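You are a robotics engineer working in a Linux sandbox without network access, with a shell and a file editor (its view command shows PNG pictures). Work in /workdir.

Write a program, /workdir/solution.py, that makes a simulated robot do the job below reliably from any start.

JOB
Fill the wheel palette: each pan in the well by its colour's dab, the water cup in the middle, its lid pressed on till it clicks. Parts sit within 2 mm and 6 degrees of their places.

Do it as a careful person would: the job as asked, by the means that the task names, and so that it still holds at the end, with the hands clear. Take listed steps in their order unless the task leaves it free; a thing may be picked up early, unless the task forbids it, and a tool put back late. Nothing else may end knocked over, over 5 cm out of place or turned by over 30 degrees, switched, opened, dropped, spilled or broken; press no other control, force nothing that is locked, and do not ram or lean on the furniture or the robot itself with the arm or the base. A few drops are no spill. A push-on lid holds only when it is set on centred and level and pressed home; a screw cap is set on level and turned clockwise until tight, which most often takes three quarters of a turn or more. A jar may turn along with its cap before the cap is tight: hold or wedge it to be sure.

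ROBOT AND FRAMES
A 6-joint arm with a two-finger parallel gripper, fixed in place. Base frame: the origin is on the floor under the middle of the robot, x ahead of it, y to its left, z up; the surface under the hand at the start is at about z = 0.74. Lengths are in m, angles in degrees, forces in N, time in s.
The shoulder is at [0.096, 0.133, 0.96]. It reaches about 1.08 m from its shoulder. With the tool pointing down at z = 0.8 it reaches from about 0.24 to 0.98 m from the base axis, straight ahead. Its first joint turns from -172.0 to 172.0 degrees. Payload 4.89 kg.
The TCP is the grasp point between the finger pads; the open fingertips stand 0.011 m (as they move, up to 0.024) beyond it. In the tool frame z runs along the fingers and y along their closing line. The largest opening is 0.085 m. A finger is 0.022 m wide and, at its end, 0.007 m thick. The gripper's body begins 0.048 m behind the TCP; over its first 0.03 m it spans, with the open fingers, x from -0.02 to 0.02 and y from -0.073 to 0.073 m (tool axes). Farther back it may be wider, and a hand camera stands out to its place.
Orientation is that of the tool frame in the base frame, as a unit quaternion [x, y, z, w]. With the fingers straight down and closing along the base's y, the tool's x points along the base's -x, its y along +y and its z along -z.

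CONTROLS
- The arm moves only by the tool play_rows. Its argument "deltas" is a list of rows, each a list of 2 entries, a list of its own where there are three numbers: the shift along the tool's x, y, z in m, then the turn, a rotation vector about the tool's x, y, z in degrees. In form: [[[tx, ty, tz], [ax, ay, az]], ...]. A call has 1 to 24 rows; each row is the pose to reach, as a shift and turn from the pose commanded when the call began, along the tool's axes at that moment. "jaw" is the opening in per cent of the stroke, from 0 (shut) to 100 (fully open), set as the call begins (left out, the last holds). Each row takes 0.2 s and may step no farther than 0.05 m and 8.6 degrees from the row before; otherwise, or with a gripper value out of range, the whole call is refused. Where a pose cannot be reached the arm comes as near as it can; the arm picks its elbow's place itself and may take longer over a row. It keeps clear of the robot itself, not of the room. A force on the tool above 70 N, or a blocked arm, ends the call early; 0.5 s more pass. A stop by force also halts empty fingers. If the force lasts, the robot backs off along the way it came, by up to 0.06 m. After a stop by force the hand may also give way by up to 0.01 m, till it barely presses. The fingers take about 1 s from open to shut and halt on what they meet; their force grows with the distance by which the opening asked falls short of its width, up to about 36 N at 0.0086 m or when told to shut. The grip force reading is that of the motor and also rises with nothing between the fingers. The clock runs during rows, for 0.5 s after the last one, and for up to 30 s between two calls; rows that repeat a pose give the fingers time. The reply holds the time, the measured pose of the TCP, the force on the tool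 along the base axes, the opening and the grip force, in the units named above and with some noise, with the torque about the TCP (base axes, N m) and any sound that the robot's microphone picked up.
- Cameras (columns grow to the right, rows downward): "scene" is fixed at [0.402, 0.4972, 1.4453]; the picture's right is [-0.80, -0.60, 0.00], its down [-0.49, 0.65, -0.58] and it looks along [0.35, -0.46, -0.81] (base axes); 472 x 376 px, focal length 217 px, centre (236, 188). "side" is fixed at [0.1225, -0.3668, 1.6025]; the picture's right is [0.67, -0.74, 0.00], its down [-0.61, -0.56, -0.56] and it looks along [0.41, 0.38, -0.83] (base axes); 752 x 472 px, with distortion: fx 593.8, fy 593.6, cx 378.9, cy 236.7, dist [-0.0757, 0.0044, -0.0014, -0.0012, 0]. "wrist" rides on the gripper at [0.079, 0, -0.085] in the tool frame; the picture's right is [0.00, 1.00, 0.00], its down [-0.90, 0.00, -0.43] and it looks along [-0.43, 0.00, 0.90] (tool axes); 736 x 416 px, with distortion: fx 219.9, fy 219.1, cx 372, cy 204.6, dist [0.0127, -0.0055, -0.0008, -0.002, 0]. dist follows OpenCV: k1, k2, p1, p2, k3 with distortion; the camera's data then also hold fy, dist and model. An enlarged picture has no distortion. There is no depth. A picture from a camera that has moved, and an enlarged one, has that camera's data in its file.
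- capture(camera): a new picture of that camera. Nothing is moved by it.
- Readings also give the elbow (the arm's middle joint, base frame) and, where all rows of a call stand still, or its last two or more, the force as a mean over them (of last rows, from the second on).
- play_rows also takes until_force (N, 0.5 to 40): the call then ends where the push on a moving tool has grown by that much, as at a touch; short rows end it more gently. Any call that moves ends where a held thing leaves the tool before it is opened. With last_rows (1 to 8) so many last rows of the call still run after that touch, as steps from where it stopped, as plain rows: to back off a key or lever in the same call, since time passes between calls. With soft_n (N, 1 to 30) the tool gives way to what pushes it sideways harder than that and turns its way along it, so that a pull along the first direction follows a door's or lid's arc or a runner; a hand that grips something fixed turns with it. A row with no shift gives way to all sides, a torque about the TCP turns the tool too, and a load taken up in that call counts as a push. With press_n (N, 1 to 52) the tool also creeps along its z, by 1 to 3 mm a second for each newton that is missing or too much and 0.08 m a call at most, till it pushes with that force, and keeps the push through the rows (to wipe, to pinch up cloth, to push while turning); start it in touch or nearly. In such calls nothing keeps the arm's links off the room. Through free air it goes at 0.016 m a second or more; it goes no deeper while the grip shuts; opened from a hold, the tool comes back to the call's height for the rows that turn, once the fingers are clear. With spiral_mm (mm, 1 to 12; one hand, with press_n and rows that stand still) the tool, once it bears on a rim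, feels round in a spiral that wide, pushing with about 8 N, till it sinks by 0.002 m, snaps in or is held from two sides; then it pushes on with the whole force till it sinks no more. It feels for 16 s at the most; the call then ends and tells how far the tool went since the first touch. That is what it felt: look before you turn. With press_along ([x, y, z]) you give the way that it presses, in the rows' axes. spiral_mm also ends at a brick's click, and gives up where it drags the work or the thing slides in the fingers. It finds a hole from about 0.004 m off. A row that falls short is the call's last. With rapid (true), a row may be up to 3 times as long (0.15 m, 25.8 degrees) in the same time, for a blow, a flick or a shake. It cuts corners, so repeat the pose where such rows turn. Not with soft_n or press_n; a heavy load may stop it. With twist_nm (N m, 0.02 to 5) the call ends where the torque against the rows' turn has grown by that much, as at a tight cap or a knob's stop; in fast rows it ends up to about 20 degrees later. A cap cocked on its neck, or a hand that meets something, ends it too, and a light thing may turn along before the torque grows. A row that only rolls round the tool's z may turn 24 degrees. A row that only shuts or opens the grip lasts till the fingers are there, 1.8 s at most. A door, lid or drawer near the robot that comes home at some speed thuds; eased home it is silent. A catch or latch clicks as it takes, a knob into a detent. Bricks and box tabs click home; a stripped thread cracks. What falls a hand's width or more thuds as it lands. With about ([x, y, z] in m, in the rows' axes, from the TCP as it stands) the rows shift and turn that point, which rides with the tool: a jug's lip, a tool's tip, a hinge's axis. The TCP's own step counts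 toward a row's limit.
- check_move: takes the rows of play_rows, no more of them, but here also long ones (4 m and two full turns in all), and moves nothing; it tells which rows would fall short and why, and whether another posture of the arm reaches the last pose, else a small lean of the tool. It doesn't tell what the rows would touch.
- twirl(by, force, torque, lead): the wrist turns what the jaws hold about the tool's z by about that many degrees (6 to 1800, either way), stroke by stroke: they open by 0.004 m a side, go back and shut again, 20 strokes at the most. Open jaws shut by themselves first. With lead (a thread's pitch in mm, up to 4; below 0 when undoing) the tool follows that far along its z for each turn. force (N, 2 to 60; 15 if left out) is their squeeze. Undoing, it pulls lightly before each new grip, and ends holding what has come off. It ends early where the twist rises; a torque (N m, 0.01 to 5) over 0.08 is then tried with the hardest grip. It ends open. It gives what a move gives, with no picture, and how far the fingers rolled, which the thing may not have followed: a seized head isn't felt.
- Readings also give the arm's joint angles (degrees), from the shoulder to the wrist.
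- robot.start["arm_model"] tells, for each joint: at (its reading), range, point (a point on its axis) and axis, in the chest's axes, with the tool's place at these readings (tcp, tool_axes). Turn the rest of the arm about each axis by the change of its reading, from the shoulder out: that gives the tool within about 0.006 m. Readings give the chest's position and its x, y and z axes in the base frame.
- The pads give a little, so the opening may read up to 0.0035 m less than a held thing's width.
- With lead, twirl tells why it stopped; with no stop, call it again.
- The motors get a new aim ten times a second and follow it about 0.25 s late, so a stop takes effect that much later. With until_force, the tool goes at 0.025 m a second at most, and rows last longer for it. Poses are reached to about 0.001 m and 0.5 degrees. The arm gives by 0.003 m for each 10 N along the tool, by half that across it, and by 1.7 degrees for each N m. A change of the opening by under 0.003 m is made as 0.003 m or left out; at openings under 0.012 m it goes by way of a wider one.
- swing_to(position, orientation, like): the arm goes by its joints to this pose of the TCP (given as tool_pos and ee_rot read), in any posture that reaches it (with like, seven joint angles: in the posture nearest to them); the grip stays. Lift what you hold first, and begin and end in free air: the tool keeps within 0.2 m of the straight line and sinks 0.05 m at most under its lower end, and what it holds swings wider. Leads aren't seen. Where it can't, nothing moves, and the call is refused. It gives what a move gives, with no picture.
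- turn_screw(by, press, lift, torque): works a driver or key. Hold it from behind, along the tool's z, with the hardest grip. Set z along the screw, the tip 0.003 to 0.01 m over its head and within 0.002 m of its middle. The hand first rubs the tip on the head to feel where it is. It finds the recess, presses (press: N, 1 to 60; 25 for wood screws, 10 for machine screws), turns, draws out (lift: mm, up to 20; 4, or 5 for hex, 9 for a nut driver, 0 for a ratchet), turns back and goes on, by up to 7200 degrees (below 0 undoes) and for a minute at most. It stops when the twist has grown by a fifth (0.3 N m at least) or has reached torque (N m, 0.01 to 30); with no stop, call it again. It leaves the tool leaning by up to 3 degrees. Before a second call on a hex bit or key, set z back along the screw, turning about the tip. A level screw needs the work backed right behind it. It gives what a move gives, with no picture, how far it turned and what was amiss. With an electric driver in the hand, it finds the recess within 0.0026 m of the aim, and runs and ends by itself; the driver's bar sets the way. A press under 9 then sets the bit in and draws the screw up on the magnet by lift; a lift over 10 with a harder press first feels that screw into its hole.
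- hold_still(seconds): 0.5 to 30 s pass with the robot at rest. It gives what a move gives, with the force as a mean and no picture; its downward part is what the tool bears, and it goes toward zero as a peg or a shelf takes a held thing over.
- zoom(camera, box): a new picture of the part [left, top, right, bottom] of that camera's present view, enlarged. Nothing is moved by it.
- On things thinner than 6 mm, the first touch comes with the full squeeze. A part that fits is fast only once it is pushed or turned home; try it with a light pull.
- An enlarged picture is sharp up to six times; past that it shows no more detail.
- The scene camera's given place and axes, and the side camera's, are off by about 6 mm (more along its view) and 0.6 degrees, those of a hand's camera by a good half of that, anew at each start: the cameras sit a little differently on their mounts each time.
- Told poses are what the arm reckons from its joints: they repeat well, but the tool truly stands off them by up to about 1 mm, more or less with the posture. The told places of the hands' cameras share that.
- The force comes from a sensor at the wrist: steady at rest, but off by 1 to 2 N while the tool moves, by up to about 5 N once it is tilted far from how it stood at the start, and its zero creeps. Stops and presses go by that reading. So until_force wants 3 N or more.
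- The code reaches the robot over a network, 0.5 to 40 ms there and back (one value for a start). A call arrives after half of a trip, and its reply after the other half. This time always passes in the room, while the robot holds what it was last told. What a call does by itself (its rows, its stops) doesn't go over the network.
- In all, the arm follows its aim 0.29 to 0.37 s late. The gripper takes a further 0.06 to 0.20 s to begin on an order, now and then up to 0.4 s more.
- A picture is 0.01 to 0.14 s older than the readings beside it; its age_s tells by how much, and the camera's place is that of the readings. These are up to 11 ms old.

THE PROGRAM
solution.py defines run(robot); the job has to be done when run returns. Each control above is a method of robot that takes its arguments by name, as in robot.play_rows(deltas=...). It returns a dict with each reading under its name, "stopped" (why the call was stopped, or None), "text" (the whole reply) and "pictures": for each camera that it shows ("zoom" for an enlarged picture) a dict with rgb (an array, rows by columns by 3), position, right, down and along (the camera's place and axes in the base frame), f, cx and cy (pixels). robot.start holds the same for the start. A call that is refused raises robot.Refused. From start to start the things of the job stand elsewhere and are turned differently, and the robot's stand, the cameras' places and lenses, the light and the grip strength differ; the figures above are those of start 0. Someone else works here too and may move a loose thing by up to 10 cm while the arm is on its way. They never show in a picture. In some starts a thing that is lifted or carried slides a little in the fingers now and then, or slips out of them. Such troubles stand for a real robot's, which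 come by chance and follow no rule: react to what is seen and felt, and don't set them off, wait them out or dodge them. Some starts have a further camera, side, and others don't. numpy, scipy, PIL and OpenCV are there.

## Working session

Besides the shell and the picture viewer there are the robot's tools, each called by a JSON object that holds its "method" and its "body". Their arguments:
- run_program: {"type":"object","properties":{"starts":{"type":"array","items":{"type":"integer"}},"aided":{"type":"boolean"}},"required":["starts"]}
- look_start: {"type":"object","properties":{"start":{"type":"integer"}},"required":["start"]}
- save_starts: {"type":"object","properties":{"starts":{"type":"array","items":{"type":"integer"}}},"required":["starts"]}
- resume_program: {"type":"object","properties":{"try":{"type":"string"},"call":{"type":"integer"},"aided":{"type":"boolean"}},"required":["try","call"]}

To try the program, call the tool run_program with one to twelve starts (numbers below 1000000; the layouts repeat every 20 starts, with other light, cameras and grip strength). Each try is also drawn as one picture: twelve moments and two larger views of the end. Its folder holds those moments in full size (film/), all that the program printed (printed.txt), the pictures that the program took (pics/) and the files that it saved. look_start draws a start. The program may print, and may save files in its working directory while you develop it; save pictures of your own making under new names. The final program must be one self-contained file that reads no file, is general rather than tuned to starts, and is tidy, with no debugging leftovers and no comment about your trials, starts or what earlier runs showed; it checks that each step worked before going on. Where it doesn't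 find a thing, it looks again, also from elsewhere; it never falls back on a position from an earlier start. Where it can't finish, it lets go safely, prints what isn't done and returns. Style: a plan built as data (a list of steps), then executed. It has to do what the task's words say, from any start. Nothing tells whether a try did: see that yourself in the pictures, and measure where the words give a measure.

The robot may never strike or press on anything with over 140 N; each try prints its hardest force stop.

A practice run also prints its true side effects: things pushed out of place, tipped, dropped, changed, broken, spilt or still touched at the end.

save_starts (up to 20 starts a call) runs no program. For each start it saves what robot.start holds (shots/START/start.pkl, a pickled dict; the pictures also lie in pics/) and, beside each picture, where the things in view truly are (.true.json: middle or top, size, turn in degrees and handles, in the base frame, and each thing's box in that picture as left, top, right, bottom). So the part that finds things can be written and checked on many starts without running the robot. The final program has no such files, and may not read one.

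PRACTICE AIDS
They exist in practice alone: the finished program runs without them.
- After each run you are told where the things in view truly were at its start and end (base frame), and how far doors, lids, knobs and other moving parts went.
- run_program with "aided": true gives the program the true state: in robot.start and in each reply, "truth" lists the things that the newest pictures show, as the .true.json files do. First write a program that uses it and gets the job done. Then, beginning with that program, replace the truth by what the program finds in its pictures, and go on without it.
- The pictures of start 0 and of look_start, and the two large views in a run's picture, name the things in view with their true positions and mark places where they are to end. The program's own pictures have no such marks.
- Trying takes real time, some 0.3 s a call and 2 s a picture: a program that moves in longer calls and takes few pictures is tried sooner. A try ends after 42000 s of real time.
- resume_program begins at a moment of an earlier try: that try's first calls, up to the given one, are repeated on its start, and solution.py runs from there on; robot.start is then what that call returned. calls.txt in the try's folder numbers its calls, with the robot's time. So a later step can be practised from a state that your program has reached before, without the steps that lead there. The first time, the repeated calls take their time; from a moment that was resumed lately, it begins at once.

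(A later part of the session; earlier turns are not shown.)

View /workdir/runs/033_start93/film.png

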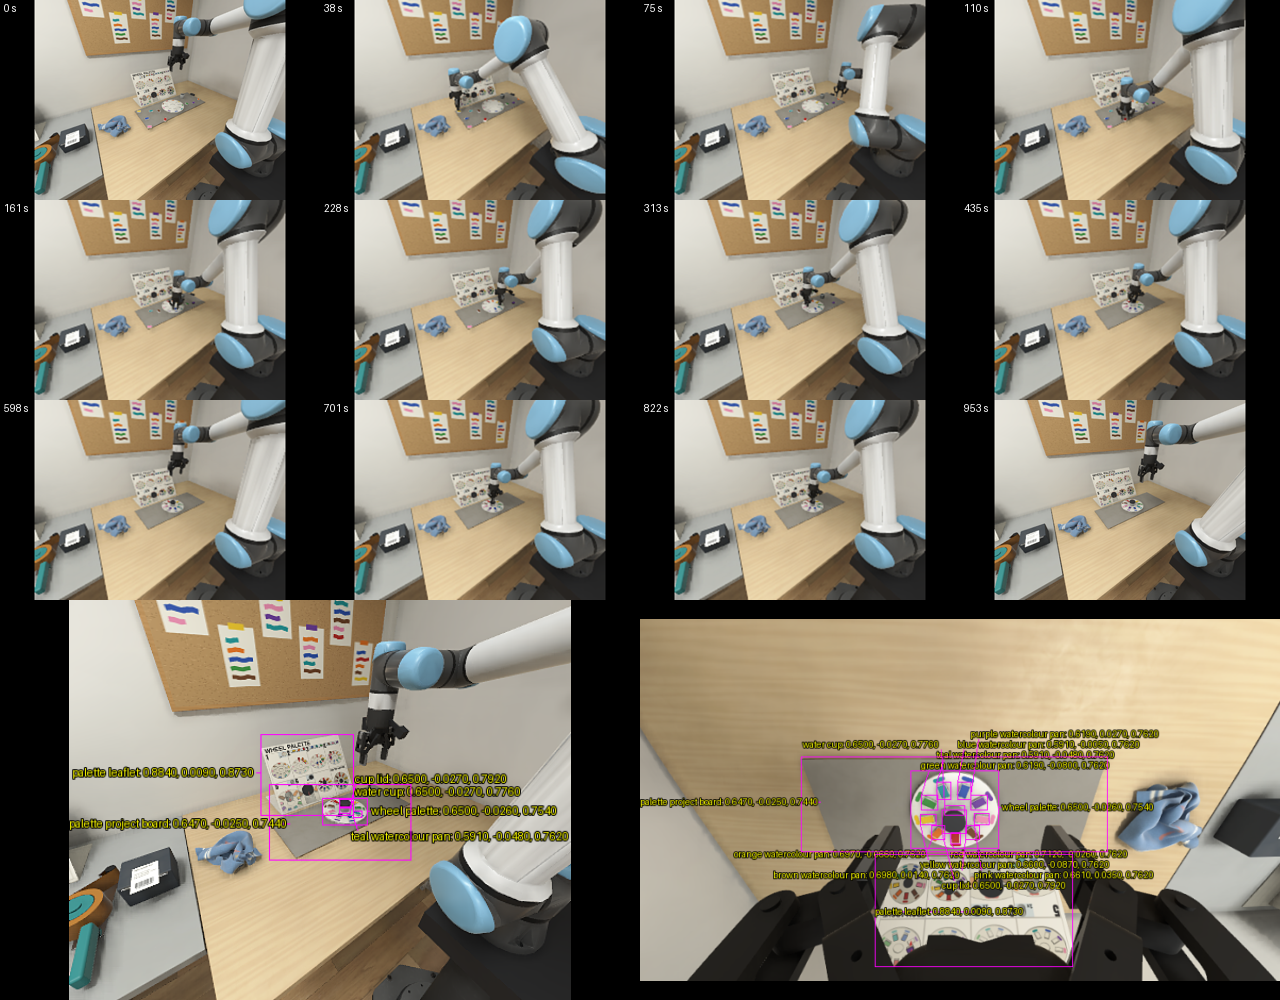

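View /workdir/runs/033_start95/film.png

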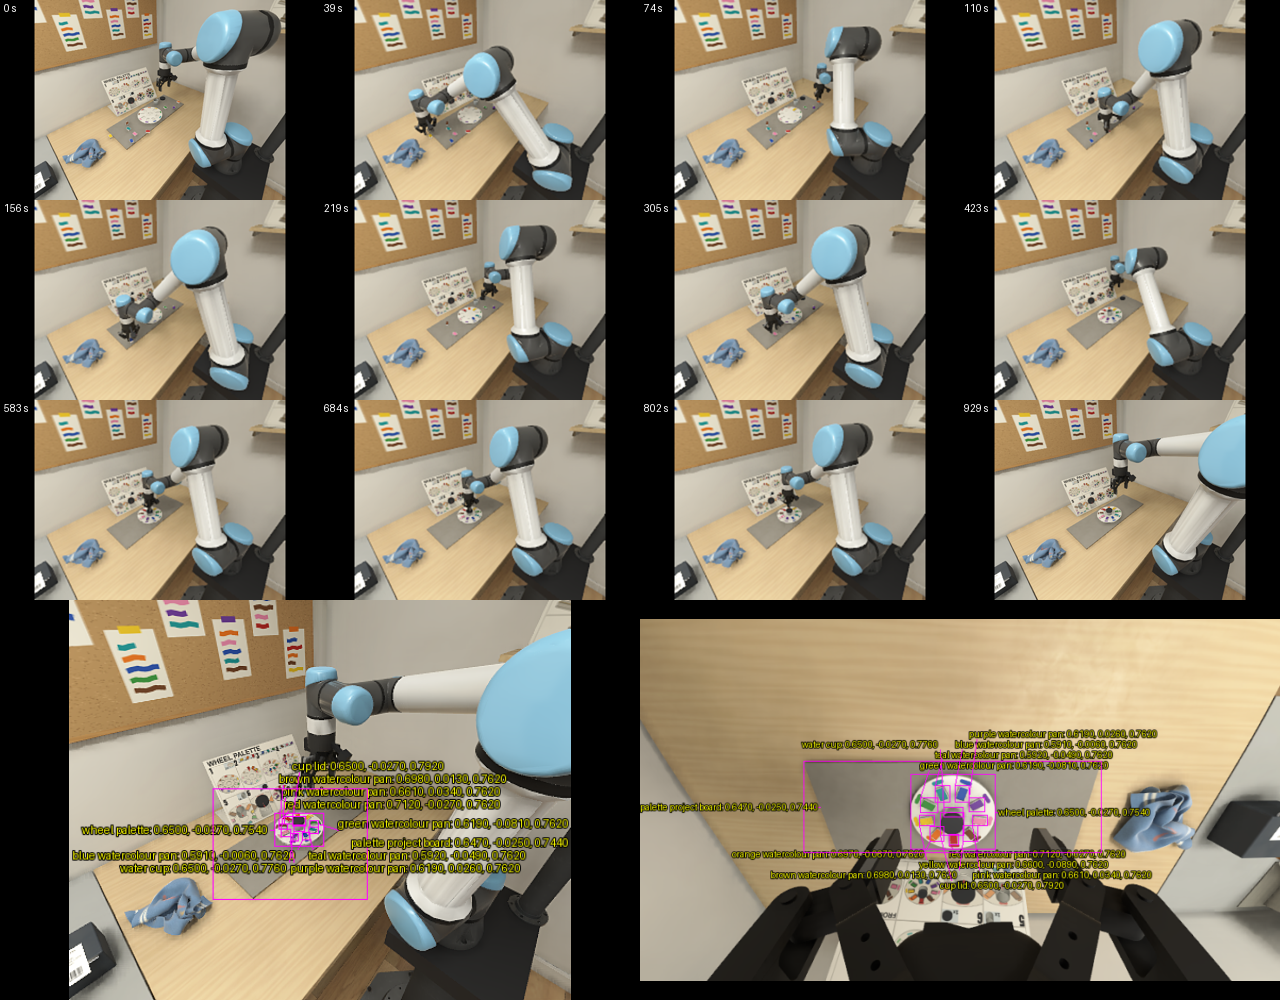

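```bash
cd /workdir && cat src/54_job.py src/60_plan.py
```

```text
# ---------------------------------------------------------------- handling

MOST_YAW = 120
SQUEEZE = 9 * MM
HOOKING = [(2.2, 13, 5), (2.2, 9.5, 5), (-0.5, 9.5, 5), (-0.5, 7, 0), (0, 2.5, 0)]
SPARE_SPOTS = list(product((-0.21, -0.26), (-0.05, -0.15, 0.05)))
LEANING_YAW = -90  # leaning to the right keeps the wrist away from its singular posture
LEANS = np.arange(-28, 63, 3)


@dataclass
class Grip:
    """A way to take a part: its width, the room a side for the fingers, the hand's lean to set it down."""
    merit: float
    tool: np.ndarray
    width: float
    room: float = 0.0
    lean: float = 0.0


@dataclass
class Hold:
    """A part between the fingers, with its pose and the slope of the sight line to it in the tool frame."""
    name: str
    pose: np.ndarray
    grip: Grip
    slope: float = None

    def hull(self):
        return carry(self.pose, SHAPES[self.name].hull())


class Job(Finder):
    """The steps that change the scene."""

    def __init__(self, robot):
        super().__init__(robot)
        self.hold = None

    def grips(self, name):
        """Ways to take an upright part, best first."""
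        shape, options = SHAPES[name], []
        for (turn, width, span), room, shift, less in product(
                shape.sides(), (7, 4, 2), [0] if shape.round else (0, 4, -4), (0, 0.3)):
            height = fingertip(width) - shape.grip_depth * (1 - less)
            tool = self.places[name] @ spin(turn) @ frame((shift * MM, 0, height)) @ DOWNWARD
            yaw = abs(heading(tool @ DOWNWARD))
            if yaw <= MOST_YAW:
                free = self.room_for_hand(tool, (width + 2 * room * MM, width), [name]) / MM
                merit = (min(free, 6) + 2 * min(free, 2) + 0.4 * room - 0.4 * abs(shift) - 5 * less
                         - 2.5 * (width > span) - yaw / 100 + 20 * tool[2, 0])
                if free > 0:
                    options.append(Grip(merit, tool, width, room * MM))
        return sorted(options, key=lambda grip: -grip.merit)

    def tipping_grips(self, name):
        """Ways to take an overturned part, those first that can set it down nearest to upright."""
        shape, pose, options = SHAPES[name], self.places[name], []
        for (turn, width, span), pitch in product(shape.sides(), (-32, -22, -10, 0, 14, 28)):
            middle = shape.middle(pose) @ spin(turn)
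            yaw, roll = np.degrees([np.arctan2(-middle[0, 1], middle[1, 1]), np.arcsin(np.clip(middle[2, 1], -1, 1))])
            roll *= abs(roll) > 8
            if abs(yaw) > MOST_YAW or abs(roll) > 33:
                continue
            aimed = hand_pose(middle[:3, 3], yaw, pitch, roll)
            cost, lean = min((landing_cost(shape, span, tilt(hand_pose(UP, 0, lean) @ inv(aimed) @ pose)), lean)
                             for lean in LEANS)
            side = np.array(list(product(np.linspace(-0.5, 0.5, 9) * span * (not shape.round), [0],
                                         np.linspace(-0.5, 0.5, 13) * shape.size[2])))
            leaning = hand_pose(UP, 0, lean)
            for shift, depth in product(MM * np.arange(-9, 10, 3), MM * np.arange(-4, 11, 2)):
                tool = aimed @ frame((shift, 0, depth - fingertip(width)))
                x, _, z = carry(inv(tool) @ middle, side).T
                held = np.mean((np.abs(x) < 10 * MM) & (z < fingertip(width) - MM))
                fall = (carry(leaning @ inv(tool) @ pose, shape.hull())[:, 2].min()
                        - carry(leaning, fingers(width))[..., 2].min()) / MM + 2
                if held > 0.3:
                    awkward = abs(yaw) / 100 + (abs(pitch) + 3 * abs(roll)) / 30 + 50 * abs(shift)
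                    merit = 8 * min(held, 0.6) - cost - max(0, fall) - awkward
                    options.append(Grip(merit, tool, width, lean=lean))
        for grip in sorted(options, key=lambda grip: -grip.merit):
            for grip.room in (6 * MM, 3 * MM):
                if self.room_for_hand(grip.tool, (grip.width + 2 * grip.room, grip.width), [name]) > 3.2 * MM:
                    yield grip
                    break

    def first_in_reach(self, grips):
        """The first grip that the arm can get to; each orientation of the hand is asked about once."""
        refused = []
        for grip in grips:
            if not any(np.allclose(grip.tool[:3, :3], turn) for turn in refused):
                if self.arm.reaches(grip.tool):
                    return grip
                refused.append(grip.tool[:3, :3])
        raise Setback("there is no room to take it")

    def hand_for(self, target):
        """The tool pose that brings the held part to a target, turned the handiest way."""
        name, openings = self.hold.name, [self.hold.grip.width + 6 * MM]
        turns = np.arange(0, 360, 10 if SHAPES[name].round else 180)
        ignore = [name, "cup"] if name == "lid" else [name]
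        return max((target @ spin(turn) @ inv(self.hold.pose) for turn in turns), key=lambda tool: min(
            self.room_for_hand(tool, openings, ignore, True) / MM, 3) - abs(heading(tool @ DOWNWARD)) / 30)

    def pick(self, name):
        """Takes a part that has just been measured."""
        arm, shape, pose = self.arm, SHAPES[name], self.places[name]
        upright = tilt(pose) < OVERTURNED
        self.notice(arm.look(pose[:3, 3], 1.4))
        self.places[name] = pose
        grip = self.first_in_reach(self.grips(name) if upright else self.tipping_grips(name))
        note("grip", name, grip.merit, heading(grip.tool @ DOWNWARD), grip.width, grip.room, "pitch", float(np.degrees(np.arcsin(grip.tool[2, 0]))), "lean", grip.lean)
        tool, inside = grip.tool, inv(grip.tool) @ pose
        depth = fingertip(grip.width) - carry(inside, shape.hull())[:, 2].min()
        arm.travel(back(tool, depth + 22 * MM), CLEAR_Z, opening=grip.width + 2 * grip.room)
        if upright:
            now, share = fit_outline([arm.look(pose[:3, 3], 3)], shape.outline, pose,
                                     (2, 1, 0.6), (2, 2, 0.01, 0.01, 0.01, 2))
            note("confirm", twist(inv(pose) @ now), share)
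            if share < 0.5 or apart(now, pose) > 2 * MM:
                raise Setback("it has been moved")
            tool = now @ inv(inside)
        arm.move(back(tool, depth + 5 * MM))
        if not arm.move(tool, step=3 * MM, until_force=5):
            raise Setback("the fingers met something")
        self.hold = Hold(name, inside, grip)
        del self.places[name]
        arm.set_jaws(grip.width - SQUEEZE)
        x, _, z, _, pitch, _ = twist(inv(arm.pose) @ tool)
        self.hold.pose = frame((x, 0, z), pitch * LEFT) @ inside
        note("held", arm.opening, twist(inv(arm.pose) @ tool))
        self.check_hold()
        if upright:
            *_, self.hold.slope = self.sight_hold()
        arm.move(raised(arm.aim, 12 * MM), step=6 * MM)
        self.check_hold()

    def fetch(self, name):
        """Takes a measured part the right way up; an overturned one is first tipped over on the table."""
        for _ in range(6):
            overturned = tilt(self.places[name]) >= OVERTURNED
            self.pick(name)
            if not overturned:
                return
            self.put_down(self.hold.grip.lean)
            self.find(name)
        raise Setback("it won't stay the right way up")

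    def check_hold(self):
        if abs(self.arm.opening - self.hold.grip.width) > 3.6 * MM:
            if self.arm.opening < self.hold.grip.width - SQUEEZE + 3 * MM:
                self.let_go(self.palette[2, 3])
                raise Setback("it isn't between the fingers")
            raise Setback("it lies askew between the fingers")

    def let_go(self, top=None):
        """Opens the fingers and lifts them off the part, which is expected below with its top at that height."""
        arm, hold = self.arm, self.hold
        self.hold = None
        place = self.places[hold.name] = SHAPES[hold.name].standing(arm.pose @ hold.pose)
        place[2, 3] = place[2, 3] if top is None else top
        arm.set_jaws(max(arm.opening, hold.grip.width) + 2 * min(hold.grip.room, 4 * MM))
        rise = carry(arm.pose, hold.hull())[:, 2].max() - carry(arm.pose, fingers(arm.opening))[..., 2].min()
        arm.move(raised(arm.aim, rise + 8 * MM), step=6 * MM)

    def carry_to(self, tool):
        """Takes the held part to a tool pose, low but clear of everything on the way."""
        load = np.vstack([self.hold.hull(), *fingers(self.arm.opening)])
        below = max(-(load @ pose[2, :3]).min() for pose in (self.arm.pose, tool))
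        way = np.linspace(self.arm.pose[:2, 3], tool[:2, 3], 30)
        tops = [hull[:, 2].max() for hull in self.hulls(SHAPES)
                if norm(way - hull[:, :2].mean(axis=0), axis=1).min() < 0.09]
        arrived = self.arm.travel(tool, max(tops + [self.palette[2, 3] + 8 * MM]) + 9 * MM + below, step=25 * MM)
        self.check_hold()
        if not arrived:
            raise Setback("the arm didn't get there")

    def sight_hold(self):
        """A close view of the held part, its rough pose, and the slope of the sight line (None if it doesn't show)."""
        arm, shape = self.arm, SHAPES[self.hold.name]
        pose = arm.pose @ self.hold.pose
        view = arm.look(pose[:3, 3], 3 if shape.round else 5, mask=False)
        view.white = 60 * np.log(view.white + 6)
        rough, share = fit_outline([view], shape.outline, pose, (5, 3, 2, 1, 0.6), (3, 3, 2, 4, 4, 1))
        x, _, z = (rough[:3, 3] - view.camera[:3, 3]) @ arm.pose[:3, :3]
        note("sight", twist(inv(pose) @ rough), share, x / z)
        return view, rough, x / z if share > 0.5 else None

    def see_hold(self, top=None):
        """Renews the held part's place in the fingers from a picture, given its height if that was felt.

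        One view can't tell a drop from a shift towards the camera; a change since the last one is taken for a drop.
        """
        arm, hold, shape = self.arm, self.hold, SHAPES[self.hold.name]
        view, rough, slope = self.sight_hold()
        pose = arm.pose @ hold.pose
        if slope is None or tilt(inv(pose) @ rough) > 9:
            raise Setback("it has slid in the fingers")
        if top is None:
            drop = (view.camera[2, 3] - pose[2, 3]) * ((hold.slope or slope) / slope - 1)
            top = pose[2, 3] - drop * (abs(drop) > 0.7 * MM)
            note("drop", drop / MM, "centre z", top - shape.size[2] / 2)
        pose[:3, 3] = view.on_plane(view.project(rough[:3, 3]), top)
        outline = shape.outline if shape.round else lambda eye: PAN_INSIDE[facing(PAN_INSIDE, eye) > -0.3]
        pose, _ = fit_outline([view], outline, pose, (1, 0.6, 0.4), (1, 1, 0.01, 0.01, 0.01, 0.5))
        note("in hand", twist(inv(hold.pose) @ inv(arm.pose) @ pose))
        if norm(carry(inv(arm.pose @ hold.pose), pose[:3, 3])) > 7 * MM:
            raise Setback("it has slid in the fingers")
        hold.pose, hold.slope = inv(arm.pose) @ pose, slope

    def see_palette(self):
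        """Renews the palette's pose with a part in the hand."""
        view = self.arm.look(self.palette[:3, 3], 1.5)
        return self.track_palette(view.without([carry(self.arm.pose, self.hold.hull())]))

    def hover(self, seat, lift):
        """Brings the held part over its seat, and makes sure of both."""
        self.carry_to(back(self.hand_for(self.palette @ seat), lift))
        if not self.see_palette():
            raise Setback("the palette has been moved")
        self.see_hold()

    def lower_into_well(self, seat):
        """Feels the held part into its well; where it meets the rim it is rubbed round till it sinks."""
        arm, shape = self.arm, SHAPES[self.hold.name]

        def sunk():
            self.check_hold()
            return (arm.pose @ self.hold.pose)[2, 3] - (self.palette @ seat)[2, 3] < 2.2 * MM

        for _ in range(3):
            home = self.hand_for(self.palette @ seat)
            arm.home_in(back(home, WELL_DEPTH + 1.2 * MM), carry(self.hold.pose, shape.foot()), 0.25 * MM)
            self.check_hold()
            arm.move(back(arm.aim, -WELL_DEPTH - 3.2 * MM), step=0.5 * MM, pressing=True, until_force=3)
            note("probe", twist(inv(home) @ arm.pose), "F", arm.force)
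            if not sunk():
                self.see_hold()
            if not sunk():
                arm.rub(3, 1.2 * MM)
                note("rub", twist(inv(home) @ arm.pose), "F", arm.force)
            if sunk():
                return
            if self.see_palette():
                self.see_hold(self.palette[2, 3] + shape.size[2])
            arm.move(back(arm.aim, 6 * MM))
        raise Setback("it won't go into its well")

    def lower_onto_cup(self, seat):
        """Hooks the held lid's edge over the cup and swings it level; failing that, feels round for the fit."""
        arm = self.arm
        home = self.hand_for(self.palette @ seat)
        skirt = frame(carry(self.hold.pose, -LID.size[2] * UP))

        def poised(ahead, above, lean):
            return home @ frame((ahead * MM, 0, -above * MM)) @ skirt @ spin(-lean, LEFT) @ inv(skirt)

        arm.home_in(poised(*HOOKING[0]), skirt[None, :3, 3], 0.3 * MM)
        self.check_hold()
        for stage in HOOKING[1:]:
            arm.move(poised(*stage), step=0.7 * MM, until_force=4)
        note("hook", twist(inv(home) @ arm.pose), arm.force)
        if arm.pose[2, 3] - home[2, 3] > 4.5 * MM:
            arm.move(back(arm.aim, 4 * MM), poised(0, 12, 0), step=2 * MM)
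            arm.feel_round(6, 3 * MM)
            note("spiral", twist(inv(home) @ arm.pose), arm.force)
            if arm.pose[2, 3] - home[2, 3] > 3.5 * MM:
                arm.move(back(arm.aim, 10 * MM), step=MM)
                raise Setback("it won't go over the cup")
            arm.move(poised(0, 3, 0), step=MM, until_force=6)

    def press_lid(self, seat):
        """Pushes on the lid's middle with shut fingers, harder and harder, till it clicks home."""
        arm = self.arm
        arm.travel(hand_pose(carry(self.palette @ seat, (fingertip(0) + 22 * MM) * UP)), CLEAR_Z)
        arm.set_jaws(0)
        self.track_palette(arm.look(self.palette[:3, 3], 1.5))
        home = hand_pose(carry(self.palette @ seat, fingertip(0) * UP))
        arm.home_in(back(home, 14 * MM), np.zeros((1, 3)), 0.6 * MM)
        free, clicks = arm.force, arm.clicks
        arm.move(back(home, -2 * MM), step=2 * MM, until_force=4)
        for _ in range(16):
            push, height = arm.force[2] - free[2], arm.pose[2, 3] - home[2, 3]
            note("press", twist(inv(home) @ arm.pose), arm.force - free, arm.clicks)
            pressed = push > (18 if arm.clicks > clicks else 52)
            if pressed or height < -4 * MM or (height > 3.5 * MM and push > 8):
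                break
            arm.move(back(arm.aim, -1.8 * MM), step=MM, pressing=True)
        arm.move(back(home, 25 * MM), step=8 * MM)
        if not pressed:
            raise Setback("it doesn't lie level on the cup")

    def put_down(self, lean=0):
        """Sets the held part on the free table in front of the board, with the hand leaning as told."""
        spots = [hand_pose(carry(self.board, (x, y, 0.01)), LEANING_YAW, lean) for x, y in SPARE_SPOTS]
        spot = max(spots, key=lambda tool: min(self.room_for_hand(tool, [0, STROKE], [], True), 0.03))
        above = spot[:3, 3] + 0.06 * UP
        try:
            self.carry_to(hand_pose(above, LEANING_YAW))
            self.arm.move(hand_pose(above, LEANING_YAW, lean))
            self.check_hold()
        finally:
            if self.hold is not None:
                self.lay_down()
            self.arm.move(raised(self.arm.aim, max(0, CLEAR_Z - self.arm.aim[2, 3])))
            self.arm.move(hand_pose(self.arm.aim[:3, 3], heading(self.arm.aim @ DOWNWARD)))

    def lay_down(self):
        """Lowers the held part till it touches, or the fingertips nearly do, and lets go."""
        arm, start, table = self.arm, self.arm.aim, self.board[2, 3] - BOARD_SIZE[2]
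        part, tips = (carry(start, body)[..., 2].min() - table for body in (self.hold.hull(), fingers(arm.opening)))
        if arm.move(raised(start, min(0, 12 * MM - min(part, tips))), step=4 * MM, until_force=4):
            arm.move(raised(start, 1.5 * MM - tips), step=1.5 * MM, until_force=4)
        note("laid", part / MM, tips / MM, (start[2, 3] - arm.pose[2, 3]) / MM, arm.force)
        self.let_go(table + SHAPES[self.hold.name].size[2])

    def empty_hand(self):
        """Lifts the hand out from between the parts, and sets down whatever it holds."""
        with suppress(Setback):
            if self.hold is not None:
                self.check_hold()
        if self.arm.pose[2, 3] < CLEAR_Z:
            self.arm.move(raised(self.arm.aim, 15 * MM), step=5 * MM)
        if self.hold is not None:
            self.put_down()

    def recover(self):
        """After a setback: empties the hand and makes sure of the palette and of what is already done."""
        with suppress(Setback):
            self.empty_hand()
        if self.hold is None and self.palette is not None:
            with suppress(Setback):
                self.refind_palette()
                self.inspect()

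    def confirm_seat(self, name):
        self.places[name] = self.palette @ self.seats[name]
        if not self.sits(name):
            raise Setback("it doesn't sit in its place")

    def fill_well(self, name):
        if not self.sits(name):
            self.fetch(name)
            self.hover(self.seats[name], 16 * MM)
            self.lower_into_well(self.seats[name])
            self.let_go()
            self.confirm_seat(name)

    def fit_lid(self, name):
        seat = self.seats[name]
        seat[:2, 3] = self.seated["cup"][:2, 3]
        if not self.sits(name):
            self.fetch(name)
            self.hover(seat, 20 * MM)
            self.lower_onto_cup(seat)
            self.let_go()
        self.places[name] = self.palette @ self.seated.pop(name, seat)
        self.press_lid(seat)
        self.confirm_seat(name)

    def withdraw(self):
        """Leaves the hand empty and well above the work."""
        with suppress(Setback):
            self.empty_hand()
        with suppress(Setback):
            self.arm.travel(hand_pose((0.5, 0, LOOKOUT_Z)), LOOKOUT_Z, opening=None if self.hold else STROKE)


# ---------------------------------------------------------------- the plan

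MOST_TRIES, TRIES_IN_A_ROW, MOST_KNOCKS = 9, 3, 3


@dataclass(frozen=True)
class Step:
    """`goal` names what the step achieves; it is due while that is undone and its `needs` are done."""
    stage: int
    goal: str
    title: str
    action: Callable
    arguments: tuple = ()
    needs: tuple = ("palette",)


PLAN = [
    Step(1, "palette", "study the palette", Job.study_palette, needs=()),
    Step(2, "survey", "look over the board", Job.survey),
    *[Step(3, paint, f"put the {paint} pan in its well", Job.fill_well, (paint,)) for paint in PAINTS],
    Step(4, "pans", "check the pans", Job.check),
    Step(5, "cup", "put the water cup in the middle", Job.fill_well, ("cup",)),
    Step(6, "lid", "press the lid on the cup", Job.fit_lid, ("lid",), needs=("cup",)),
    Step(7, "all", "check the whole palette", Job.check),
]


def execute(job, plan):
    """Does the first due step, again and again; so what a check finds undone is done anew.

    A step that keeps failing waits for the others of its stage, which may clear its way.
    """
    tries = Counter()
    while job.hold is None and job.arm.knocks < MOST_KNOCKS:
        due = [step for step in plan if step.goal not in job.done
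               and job.done.issuperset(step.needs) and tries[step.goal] < MOST_TRIES]
        if not due:
            return
        step = min(due, key=lambda step: (step.stage, tries[step.goal] // TRIES_IN_A_ROW))
        tries[step.goal] += 1
        note("STEP", step.title)
        try:
            step.action(job, *step.arguments)
            job.done.add(step.goal)
        except Setback as setback:
            print(f"Setback in '{step.title}': {setback}.")
            job.recover()


def run(robot):
    job = Job(robot)
    try:
        execute(job, PLAN)
    except Exception as error:  # whatever went wrong, the hand is still emptied and withdrawn
        print(f"Stopped by an error: {error!r}.")
    job.withdraw()
    undone = [step.title for step in PLAN if step.goal not in job.done]
    print("Not done: " + "; ".join(undone) + "." if undone else "The palette is filled and the lid is on.")
```

```bash
cd /workdir && cat src/10_geometry.py src/20_view.py src/30_palette.py src/35_parts.py
```

```text
# ---------------------------------------------------------------- geometry

def frame(position=(0, 0, 0), turn=(0, 0, 0)):
    """A 4 x 4 pose from a position and a rotation vector in radians."""
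    pose = np.eye(4)
    pose[:3, :3] = cv2.Rodrigues(np.array(turn, float))[0]
    pose[:3, 3] = position
    return pose


def spin(degrees, axis=UP):
    return frame(turn=np.radians(degrees) * np.asarray(axis, float))


def raised(pose, height):
    return frame(height * UP) @ pose


def twist(pose):
    """Position and rotation vector of a pose, as six numbers."""
    return np.r_[pose[:3, 3], Rotation.from_matrix(pose[:3, :3]).as_rotvec()]


def carry(pose, points):
    return np.asarray(points, float) @ pose[:3, :3].T + pose[:3, 3]


def heading(pose):
    return np.degrees(np.arctan2(pose[1, 0], pose[0, 0]))


def tilt(pose):
    """Degrees between a pose's z axis and straight up."""
    return np.degrees(np.arccos(np.clip(pose[2, 2], -1, 1)))


def levelled(pose):
    return frame(pose[:3, 3]) @ spin(heading(pose))


def hand_pose(position, yaw=0.0, pitch=0.0, roll=0.0):
    """The tool pointing down; at yaw 0 its camera is on the robot's side, and pitch lifts the camera."""
    return frame(position) @ spin(yaw) @ spin(roll, AHEAD) @ spin(pitch, LEFT) @ DOWNWARD


def wrap(degrees, period=360.0):
    return (degrees + period / 2) % period - period / 2


def apart(a, b):
    """Distance of two poses as seen from above."""
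    return float(np.hypot(*(a[:2, 3] - b[:2, 3])))


# ---------------------------------------------------------------- pictures and outline fitting

class View:
    """An enlarged wrist picture; `mount` corrects the camera's told place."""

    def __init__(self, picture, mount):
        self.rgb = np.asarray(picture["rgb"], np.float32)
        self.white = self.rgb.min(axis=2)
        axes = np.column_stack([picture["right"], picture["down"], picture["along"]])
        self.told = frame(picture["position"], Rotation.from_matrix(axes).as_rotvec())
        self.camera = self.told @ mount
        self.focal = picture["f"]
        self.centre = np.array([picture["cx"], picture["cy"]]) - 0.5
        self.size = np.array(self.rgb.shape[1::-1])
        self.hidden = np.zeros(self.white.shape, np.uint8)

    def project(self, points):
        local = (np.asarray(points) - self.camera[:3, 3]) @ self.camera[:3, :3]
        return local[..., :2] / np.maximum(local[..., 2:], 1e-3) * self.focal + self.centre

    def without(self, bodies, margin=2 * MM):
        """The same view with what some convex bodies cover marked as hidden."""
        view = copy(self)
        view.hidden = self.hidden.copy()
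        for points in bodies:
            hull = cv2.convexHull(np.clip(self.project(points), -9999, 9999).astype(np.int32))
            cv2.fillConvexPoly(view.hidden, hull, 1)
            cv2.polylines(view.hidden, [hull], True, 1, 1 + int(2 * margin * self.focal / 0.1))
        return view

    def shows(self, pixels, margin=3):
        inside = np.all((pixels > margin) & (pixels < self.size - 1 - margin), axis=-1)
        cells = np.clip(pixels, 0, self.size - 1).astype(int)
        return inside & (self.hidden[cells[..., 1], cells[..., 0]] == 0)

    def on_plane(self, pixels, z):
        flat = (np.asarray(pixels, float) - self.centre) / self.focal
        rays = np.concatenate([flat, np.ones_like(flat[..., :1])], axis=-1) @ self.camera[:3, :3].T
        return self.camera[:3, 3] + rays * (z - self.camera[2, 3]) / np.minimum(rays[..., 2:], -0.3)

    def pixels_per_metre(self, point):
        return self.focal / max(0.02, (point - self.camera[:3, 3]) @ self.camera[:3, 2])

    def colours(self, points):
        return sample(self.rgb, self.project(points)[None])[0]


class Plan:
    """A view redrawn as from straight above, for things at height z, one millimetre to the pixel."""

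    def __init__(self, view, z):
        field = view.on_plane(np.array([[0, 0], [1, 0], [0, 1], [1, 1]]) * view.size, z)
        self.origin = np.r_[field[:, :2].min(axis=0), z]
        shape = ((field[:, :2].max(axis=0) - self.origin[:2]) / MM).astype(int)
        pixels = view.project(self.place(np.stack(np.indices(shape), axis=-1)))
        blur = 0.5 * MM * view.pixels_per_metre(view.on_plane(view.size / 2, z))
        self.rgb = sample(cv2.GaussianBlur(view.rgb, (0, 0), blur), pixels)
        self.shown = view.shows(pixels, 1)

    def place(self, cells):
        cells = np.asarray(cells, float)
        return self.origin + MM * np.concatenate([cells, np.zeros_like(cells[..., :1])], axis=-1)

    def discs(self, inner, outer, step, least):
        """Places, best first, where the log brightness steps by `step` between two radii all round."""
        image = np.log(np.where(self.shown, self.rgb.min(axis=2) + 8, np.nan)).astype(np.float32)
        pad = int(outer / MM) + 2
        padded = np.pad(image, pad, constant_values=np.nan)
        votes = np.zeros_like(image)
        for angle in np.arange(32) * np.pi / 16:
            rings = []
            for radius in (inner, outer):
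                row, column = pad + np.round(radius / MM * np.array([np.cos(angle), np.sin(angle)])).astype(int)
                rings.append(padded[row:row + image.shape[0], column:column + image.shape[1]])
            votes += np.nan_to_num(np.clip((rings[1] - rings[0]) / step, -1, 1)) / 32
        votes = cv2.GaussianBlur(votes, (0, 0), 0.4 * (outer - inner) / MM / 2)
        found = []
        while votes.max() > least and len(found) < 4:
            cell = np.unravel_index(votes.argmax(), votes.shape)
            found.append((self.place(cell), float(votes[cell])))
            cv2.circle(votes, (int(cell[1]), int(cell[0])), int(outer / MM), 0, -1)
        return found

    def patches(self):
        """Pose and colour of each evenly coloured oblong that has about the size of a pan's paint."""
        image = np.log(self.rgb + 20)
        slope = norm(np.dstack([cv2.Sobel(image, -1, 1, 0), cv2.Sobel(image, -1, 0, 1)]), axis=2) / 8
        _, labels, stats, _ = cv2.connectedComponentsWithStats(np.uint8((slope < 0.04) & self.shown), connectivity=4)
        found = []
        for label in np.flatnonzero((stats[:, 4] > 30) & (stats[:, 4] < 750)):
            core = labels == label
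            colour = np.median(self.rgb[core], axis=0)
            near = cv2.dilate(np.uint8(core), np.ones((9, 9))) > 0
            cells = np.argwhere(near)[norm(image[near] - np.log(colour + 20), axis=1) < 0.25]
            if np.ptp(colour) < 0.2 * colour.max() or not self.shown[near].all():
                continue
            middle, sides, angle = cv2.minAreaRect(cells.astype(np.float32))
            if 18 < max(sides) < 35 and 8 < min(sides) < 22 and len(cells) > 0.75 * np.prod(sides):
                found.append((frame(self.place(middle)) @ spin(angle + 90 * (sides[0] < sides[1])), colour))
        return found


def triangulate(sightings):
    """The point nearest to the sight lines from each view through the pose that it gave."""
    matrix, vector = np.zeros((3, 3)), np.zeros(3)
    for view, pose in sightings:
        ray = pose[:3, 3] - view.camera[:3, 3]
        across = np.eye(3) - np.outer(ray, ray) / (ray @ ray)
        matrix, vector = matrix + across, vector + across @ pose[:3, 3]
    return np.linalg.solve(matrix, vector)


def sample(image, pixels):
    pixels = pixels.astype(np.float32)
    return cv2.remap(image, pixels[..., 0], pixels[..., 1], cv2.INTER_LINEAR,
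                     borderMode=cv2.BORDER_REPLICATE)


def circle(radius, rise, z=0.0, count=60):
    """Outline rows: a point, its outward normal, and +1 or -1 for brighter or darker outside."""
    angle = np.arange(count) * 2 * np.pi / count
    outward = np.column_stack([np.cos(angle), np.sin(angle), np.zeros(count)])
    return np.column_stack([outward * radius + z * UP, outward, np.full(count, rise)])


def rectangle(length, width, rise, corner=2.5 * MM):
    rows = []
    for side in (1, -1):
        for x in np.linspace(corner - length / 2, length / 2 - corner, round(length / (3 * MM))):
            rows.append([x, side * width / 2, 0, 0, side, 0, rise])
        for y in np.linspace(corner - width / 2, width / 2 - corner, round(width / (3 * MM))):
            rows.append([side * length / 2, y, 0, side, 0, 0, rise])
    return np.array(rows)


def corners(length, width, z=0.0):
    return np.array([[1, 1, 0], [-1, 1, 0], [-1, -1, 0], [1, -1, 0]]) * (length / 2, width / 2, 0) + z * UP


def moved(rows, pose):
    return np.column_stack([carry(pose, rows[:, :3]), rows[:, 3:6] @ pose[:3, :3].T, rows[:, 6]])


def facing(rows, eye):
    """Cosine between each outline point's normal and its way to the eye."""
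    way = eye - rows[:, :3]
    return (way * rows[:, 3:6]).sum(axis=1) / norm(way, axis=1)


def find_edges(view, image, rows, pose, reach):
    """Looks for the strongest brightness step across each outline point, within reach.

    Returns which points have one, its pixel and direction, and how many points are in view.
    """
    points = carry(pose, rows[:, :3])
    outward = rows[:, 3:6] @ pose[:3, :3].T
    pixels = view.project(points)
    along = view.project(points + 1e-4 * np.cross(outward, pose[:3, 2])) - pixels
    along /= norm(along, axis=1, keepdims=True) + 1e-12
    across = along[:, ::-1] * [-1, 1]
    across *= np.sign((across * (view.project(points + 1e-4 * outward) - pixels)).sum(axis=1))[:, None]
    span = np.ceil(max(2.0, reach * view.pixels_per_metre(pose[:3, 3]))) + 2
    offsets = np.arange(-span, span + 0.1, 0.5)
    line = pixels[:, None] + across[:, None] * offsets[None, :, None]
    profile = np.mean([sample(image, line + k * along[:, None]) for k in range(-2, 3)], axis=0)
    slope = 2 * rows[:, 6:] * gaussian_filter1d(profile, 1.5, axis=1, order=1)
    best = slope[:, 4:-4].argmax(axis=1) + 4
    before, peak, after = (slope[np.arange(len(rows)), best + k] for k in (-1, 0, 1))
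    fraction = 0.25 * (before - after) / np.minimum(before - 2 * peak + after, -1e-9)
    edges = pixels + across * (offsets[best] + np.clip(fraction, -0.5, 0.5))[:, None]
    shown = view.shows(pixels)
    found = shown & (peak > 1.5) & (peak >= before) & (peak >= after)
    return found, edges[found], across[found], int(shown.sum())


def fit_outline(views, outline, pose, reaches, spread, images=None):
    """Moves a pose till outline(eye) lies on the views' edges, searching `reaches` mm in turn.

    `spread` tells how far it may stray: mm along and degrees about its own axes. Several views may
    each be a little out. Returns the pose and the share of the outline that lies on edges.
    """
    images = images or [view.white for view in views]
    slack = [0.3 * MM if len(views) > 1 else 1e-6] * 2 * len(views)
    prior = 1 / np.r_[np.array(spread) * [MM, MM, MM, DEG, DEG, DEG], slack] ** 2
    scale = np.mean([view.pixels_per_metre(pose[:3, 3]) for view in views])
    state = np.zeros(len(prior))

    def posed(values):
        common = pose @ frame(values[:3], values[3:6])
        return [frame(view.camera[:3, :2] @ shift) @ common for view, shift in zip(views, values[6:].reshape(-1, 2))]

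    def misfit(values, edges):
        return np.concatenate([((view.project(carry(own, points)) - pixels) * across).sum(axis=1)
                               for view, own, (points, pixels, across, _) in zip(views, posed(values), edges)])

    for reach in np.array(reaches) * MM:
        edges = []
        for view, own, image in zip(views, posed(state), images):
            rows = outline(carry(inv(own), view.camera[:3, 3]))
            found, *rest = find_edges(view, image, rows, own, reach)
            edges.append((rows[found, :3], *rest))
        if sum(len(edge[0]) for edge in edges) < 8:
            return pose, 0.0
        error = misfit(state, edges)
        slopes = np.column_stack([(misfit(state + 1e-6 * unit, edges) - error) / 1e-6 for unit in np.eye(len(state))])
        for soft in np.maximum(0.5, reach * scale * np.array([0.6, 0.35, 0.2, 0.12])):
            weight = 20 * len(views) / len(error) / (soft ** 2 + error ** 2)
            state = state - np.linalg.solve(slopes.T @ (slopes * weight[:, None]) + np.diag(prior),
                                            slopes.T @ (weight * error) + prior * state)
            error = misfit(state, edges)
    close = np.abs(error) < max(1.0, 0.25 * MM * scale)
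    return pose @ frame(state[:3], state[3:6]), close.sum() / sum(edge[3] for edge in edges)


# ---------------------------------------------------------------- the palette

WELLS = [spin(40 * k) @ frame((WELL_CIRCLE, 0, 0)) for k in range(9)]
DABS = [spin(40 * k) @ frame((DAB_CIRCLE, 0, 0)) for k in range(9)]
WELL_EDGES = [moved(rectangle(*WELL_SIZE, 1), well) for well in WELLS]
MIDDLE_EDGE = circle(MIDDLE_WELL_RADIUS, 1, count=40)
PALETTE_EDGES = np.vstack(WELL_EDGES + [MIDDLE_EDGE])
WELL_LINES = [line - depth * UP for depth in (0, WELL_DEPTH)
              for line in [MIDDLE_EDGE[:, :3]] + [carry(well, corners(*WELL_SIZE)) for well in WELLS]]


def paint_of(colour, white):
    """Rows of hue in degrees, log strength and paleness; a white sheen changes only the last.

    An over-exposed channel may truly be brighter than it shows, so it gives a row for each such reading.
    """
    gains = list(product(*[(1, 1.07, 1.15, 1.25) if level > CLIPPED else (1,) for level in colour]))
    red, green, blue = light = (np.multiply(gains, colour).T / white) ** 2.2
    return np.column_stack([np.degrees(np.arctan2(0.866 * (green - blue), red - (green + blue) / 2)),
                            np.log(np.ptp(light, axis=0) + 1e-3), light.min(axis=0)])


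def unlikeness(a, b):
    """Under about 1 for the same paint."""
    hue, strength, paleness = (a[:, None] - b).T
    return float(norm([wrap(hue) / 7, strength / 0.9, np.maximum(0, np.abs(paleness) - 0.12) / 0.18], axis=0).min())


def spot_palette(view):
    """The rough pose of a bright disc with a ring of nine dabs that lies wholly in view, or None."""
    for place, _ in Plan(view, PALETTE_Z).discs(PALETTE_RADIUS - 3 * MM, PALETTE_RADIUS + 5 * MM, -0.3, 0.5):
        ring = circle(DAB_CIRCLE, 0, count=180)[:, :3]
        if view.shows(view.project(ring + place)).all():
            white = view.colours(ring + place).min(axis=1)
            wave = -np.mean(white * np.exp(9j * np.arctan2(ring[:, 1], ring[:, 0]))) / white.mean()
            if abs(wave) > 0.1:
                return frame(place) @ spin(np.degrees(np.angle(wave)) / 9)
    return None


def read_dabs(views, palette):
    """The paint of each dab, in the order of WELLS."""
    paints = []
    for dab in DABS:
        spots = carry(palette @ dab, np.outer([-4, 0, 4], [0, MM, 0]))
        beside = carry(palette @ dab, [[-5 * MM, 22 * MM, 0], [-5 * MM, -22 * MM, 0]])
        readings = np.array([[*np.median(view.colours(spots), axis=0), view.colours(beside).mean()]
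                             for view in views if view.shows(view.project(spots)).all()])
        if not len(readings):
            raise Setback("a dab is out of view")
        unclipped = np.sum(readings[:, :3].max(axis=1) <= CLIPPED)
        darkest = np.argsort(readings[:, :3].sum(axis=1))[:max(2, unclipped)]
        *colour, white = np.median(readings[darkest], axis=0)
        paints.append(paint_of(colour, white))
    return paints


def trace_dabs(views, palette):
    """Outline rows of the dabs, which mark the palette's pose when its wells are full."""
    rows = np.vstack([moved(rectangle(24 * MM, 9 * MM, 1, corner=3.5 * MM), dab @ spin(90)) for dab in DABS])
    places = np.full((len(views), len(rows), 3), np.nan)
    for place, view in zip(places, views):
        found, pixels, _, _ = find_edges(view, view.white, rows, palette, 3 * MM)
        place[found] = carry(inv(palette), view.on_plane(pixels, palette[2, 3]))
    offsets = ((places - rows[:, :3]) * rows[:, 3:6]).sum(axis=2)
    seen = np.isfinite(offsets).sum(axis=0) >= 3
    rows, offsets = rows[seen], offsets[:, seen]
    rows[:, :3] += np.nanmedian(offsets, axis=0)[:, None] * rows[:, 3:6]
    return rows[np.nanstd(offsets, axis=0) < 0.4 * MM]


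def calibrate(views, guess):
    """The camera's mount correction and the palette's pose that agree best with all views."""
    mount, palette, marks = np.eye(4), guess, PALETTE_EDGES[::5, :3]
    for reaches, spread in (((6, 4, 2, 1, 0.7), (8, 8, 8, 2, 2, 3)), ((0.7, 0.5), (3, 3, 3, 2, 2, 2))):
        seen = []
        for view in views:
            view.camera = view.told @ mount
            pose, share = fit_outline([view], lambda eye: PALETTE_EDGES, palette, reaches, spread)
            if share > 0.6:
                seen.append((view, view.project(carry(pose, marks))))
        if len(seen) < len(views) - 1:
            raise Setback("the palette's wells don't show well enough")

        def unpack(values):
            return frame(values[:3], values[3:6]), levelled(guess) @ frame(values[6:9], (0, 0, values[9]))

        def misfit(values):
            correction, pose = unpack(values)
            for view, _ in seen:
                view.camera = view.told @ correction
            return np.concatenate([(view.project(carry(pose, marks)) - pixels).ravel() for view, pixels in seen])

        best = least_squares(misfit, np.zeros(10), x_scale=MM, loss="soft_l1")
        mount, palette = unpack(best.x)
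    note("calibration", len(seen), twist(mount), np.percentile(np.abs(best.fun), [50, 90, 100]))
    if np.percentile(np.abs(best.fun), 90) > 2.5:
        raise Setback("the views of the palette disagree")
    for view in views:
        view.camera = view.told @ mount
    return mount, palette


# ---------------------------------------------------------------- the parts

@dataclass(frozen=True)
class Shape:
    """A box or an upright cylinder below its origin."""
    size: tuple
    round: bool = False
    grip_depth: float = 0.0
    balance_depth: float = 0.0
    outline: Callable = None

    def middle(self, pose):
        return pose @ frame(-self.size[2] / 2 * UP)

    def standing(self, pose):
        """A pose with the same middle, but upright."""
        return raised(levelled(self.middle(pose)), self.size[2] / 2)

    def sides(self):
        """For each way to take it by its sides: the turn about its z, the width held and the span across."""
        if self.round:
            return [(turn, *self.size[:2]) for turn in range(0, 360, 15)]
        return [(90 * k, self.size[1 - k % 2], self.size[k % 2]) for k in range(4)]

    def rim(self, z):
        if self.round:
            return circle(self.size[0] / 2, 0, z, count=16)[:, :3]
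        return np.array(list(product((-0.5, 0, 0.5), (-0.5, 0, 0.5), [0]))) * self.size + z * UP

    def foot(self):
        return self.rim(-self.size[2])

    def hull(self):
        return np.vstack([self.rim(0), self.foot()])

    def distance(self, pose, points):
        """From the surface to the nearest of the points; below zero if one is inside."""
        local = np.abs(carry(inv(pose), points) + self.size[2] / 2 * UP)
        if self.round:
            local = np.column_stack([np.hypot(local[:, 0], local[:, 1]), np.zeros(len(local)), local[:, 2]])
        beyond = local - np.array(self.size) / 2
        return float((norm(np.maximum(beyond, 0), axis=1) + np.minimum(beyond.max(axis=1), 0)).min())


PAINT_EDGE = rectangle(28.5 * MM, 17.5 * MM, 1)
PAN_INSIDE = rectangle(29 * MM, 18 * MM, 1)
CUP_INSIDE = circle(19 * MM, 1)
LID_TOP, LID_FOOT = circle(25 * MM, 1, -0.5 * MM), circle(25 * MM, 1, -12 * MM)


def lid_outline(eye):
    return np.vstack([LID_TOP[facing(LID_TOP, eye) < 0], LID_FOOT[facing(LID_FOOT, eye) > 0]])


PAN = Shape((31 * MM, 20 * MM, 12 * MM), False, 6.5 * MM, 6 * MM, lambda eye: PAN_INSIDE)
CUP = Shape((44 * MM, 44 * MM, 40 * MM), True, 22 * MM, 23 * MM, lambda eye: CUP_INSIDE)
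LID = Shape((50 * MM, 50 * MM, 12 * MM), True, 8 * MM, 4 * MM, lid_outline)
SHAPES = {**{paint: PAN for paint in PAINTS}, "cup": CUP, "lid": LID}
LID_THICKNESS = 2 * MM

TABLE = Shape((3.0, 3.0, 0.5))
BOARD = Shape(BOARD_SIZE)
PALETTE = Shape((2 * PALETTE_RADIUS, 2 * PALETTE_RADIUS, PALETTE_HEIGHT), True)
LEAFLET = Shape((0.66, 0.6, 0.1))
LEAFLET_FOOT = 0.14
LEAFLET_BY_BOARD = frame((LEAFLET_FOOT, 0, -BOARD_SIZE[2])) @ spin(-54, LEFT)


def sight_pans(view, z, paints, painted):
    """The rough pose of the best match in a view for each paint; painted(pose) tells mere pictures."""
    best = {}
    for pose, colour in Plan(view, z).patches():
        if painted(pose):
            continue
        across = PAN_INSIDE[:, None, :3] + PAN_INSIDE[:, None, 3:6] * np.linspace(-2.5, 3, 12)[:, None] * MM
        white = np.percentile(sample(view.white, view.project(carry(pose, across))).max(axis=1), 70)
        paint = paint_of(colour, 1.08 * white)
        cost, name = min((unlikeness(paint, dab), name) for name, dab in paints.items())
        if cost < best.get(name, (1.4,))[0]:
            best[name] = (cost, pose)
    return {name: pose for name, (_, pose) in best.items()}


def sight_round(view, z, name):
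    """The rough pose of the cup (a white ring round a grey hollow) or of the lid (a black disc)."""
    look = (16.5 * MM, 20.5 * MM, 0.35, 0.7) if name == "cup" else (21 * MM, 32 * MM, 0.5, 0.58)
    return {name: frame(place) for place, _ in Plan(view, z).discs(*look)[:1]}


def fit_part(shape, views, guess):
    """The exact pose of a part in close views, and the share of its outline that they bear out."""
    if shape is PAN:
        middle = carry(guess, rectangle(12 * MM, 6 * MM, 0)[:, :3])
        images = [np.minimum(150 * norm(np.log((view.rgb + 20) / (np.median(view.colours(middle), axis=0) + 20)),
                                        axis=2), 90) for view in views]
        guess, _ = fit_outline(views, lambda eye: PAINT_EDGE, guess, (6, 4, 3, 2, 1), (8, 8, 8, 20, 20, 15), images)
        return fit_outline(views, shape.outline, guess, (1, 0.6, 0.4), (3, 3, 3, 10, 10, 5))
    return fit_outline(views, shape.outline, guess, (6, 4, 3, 2, 1, 0.6), (8, 8, 8, 15, 15, 0.01))
```

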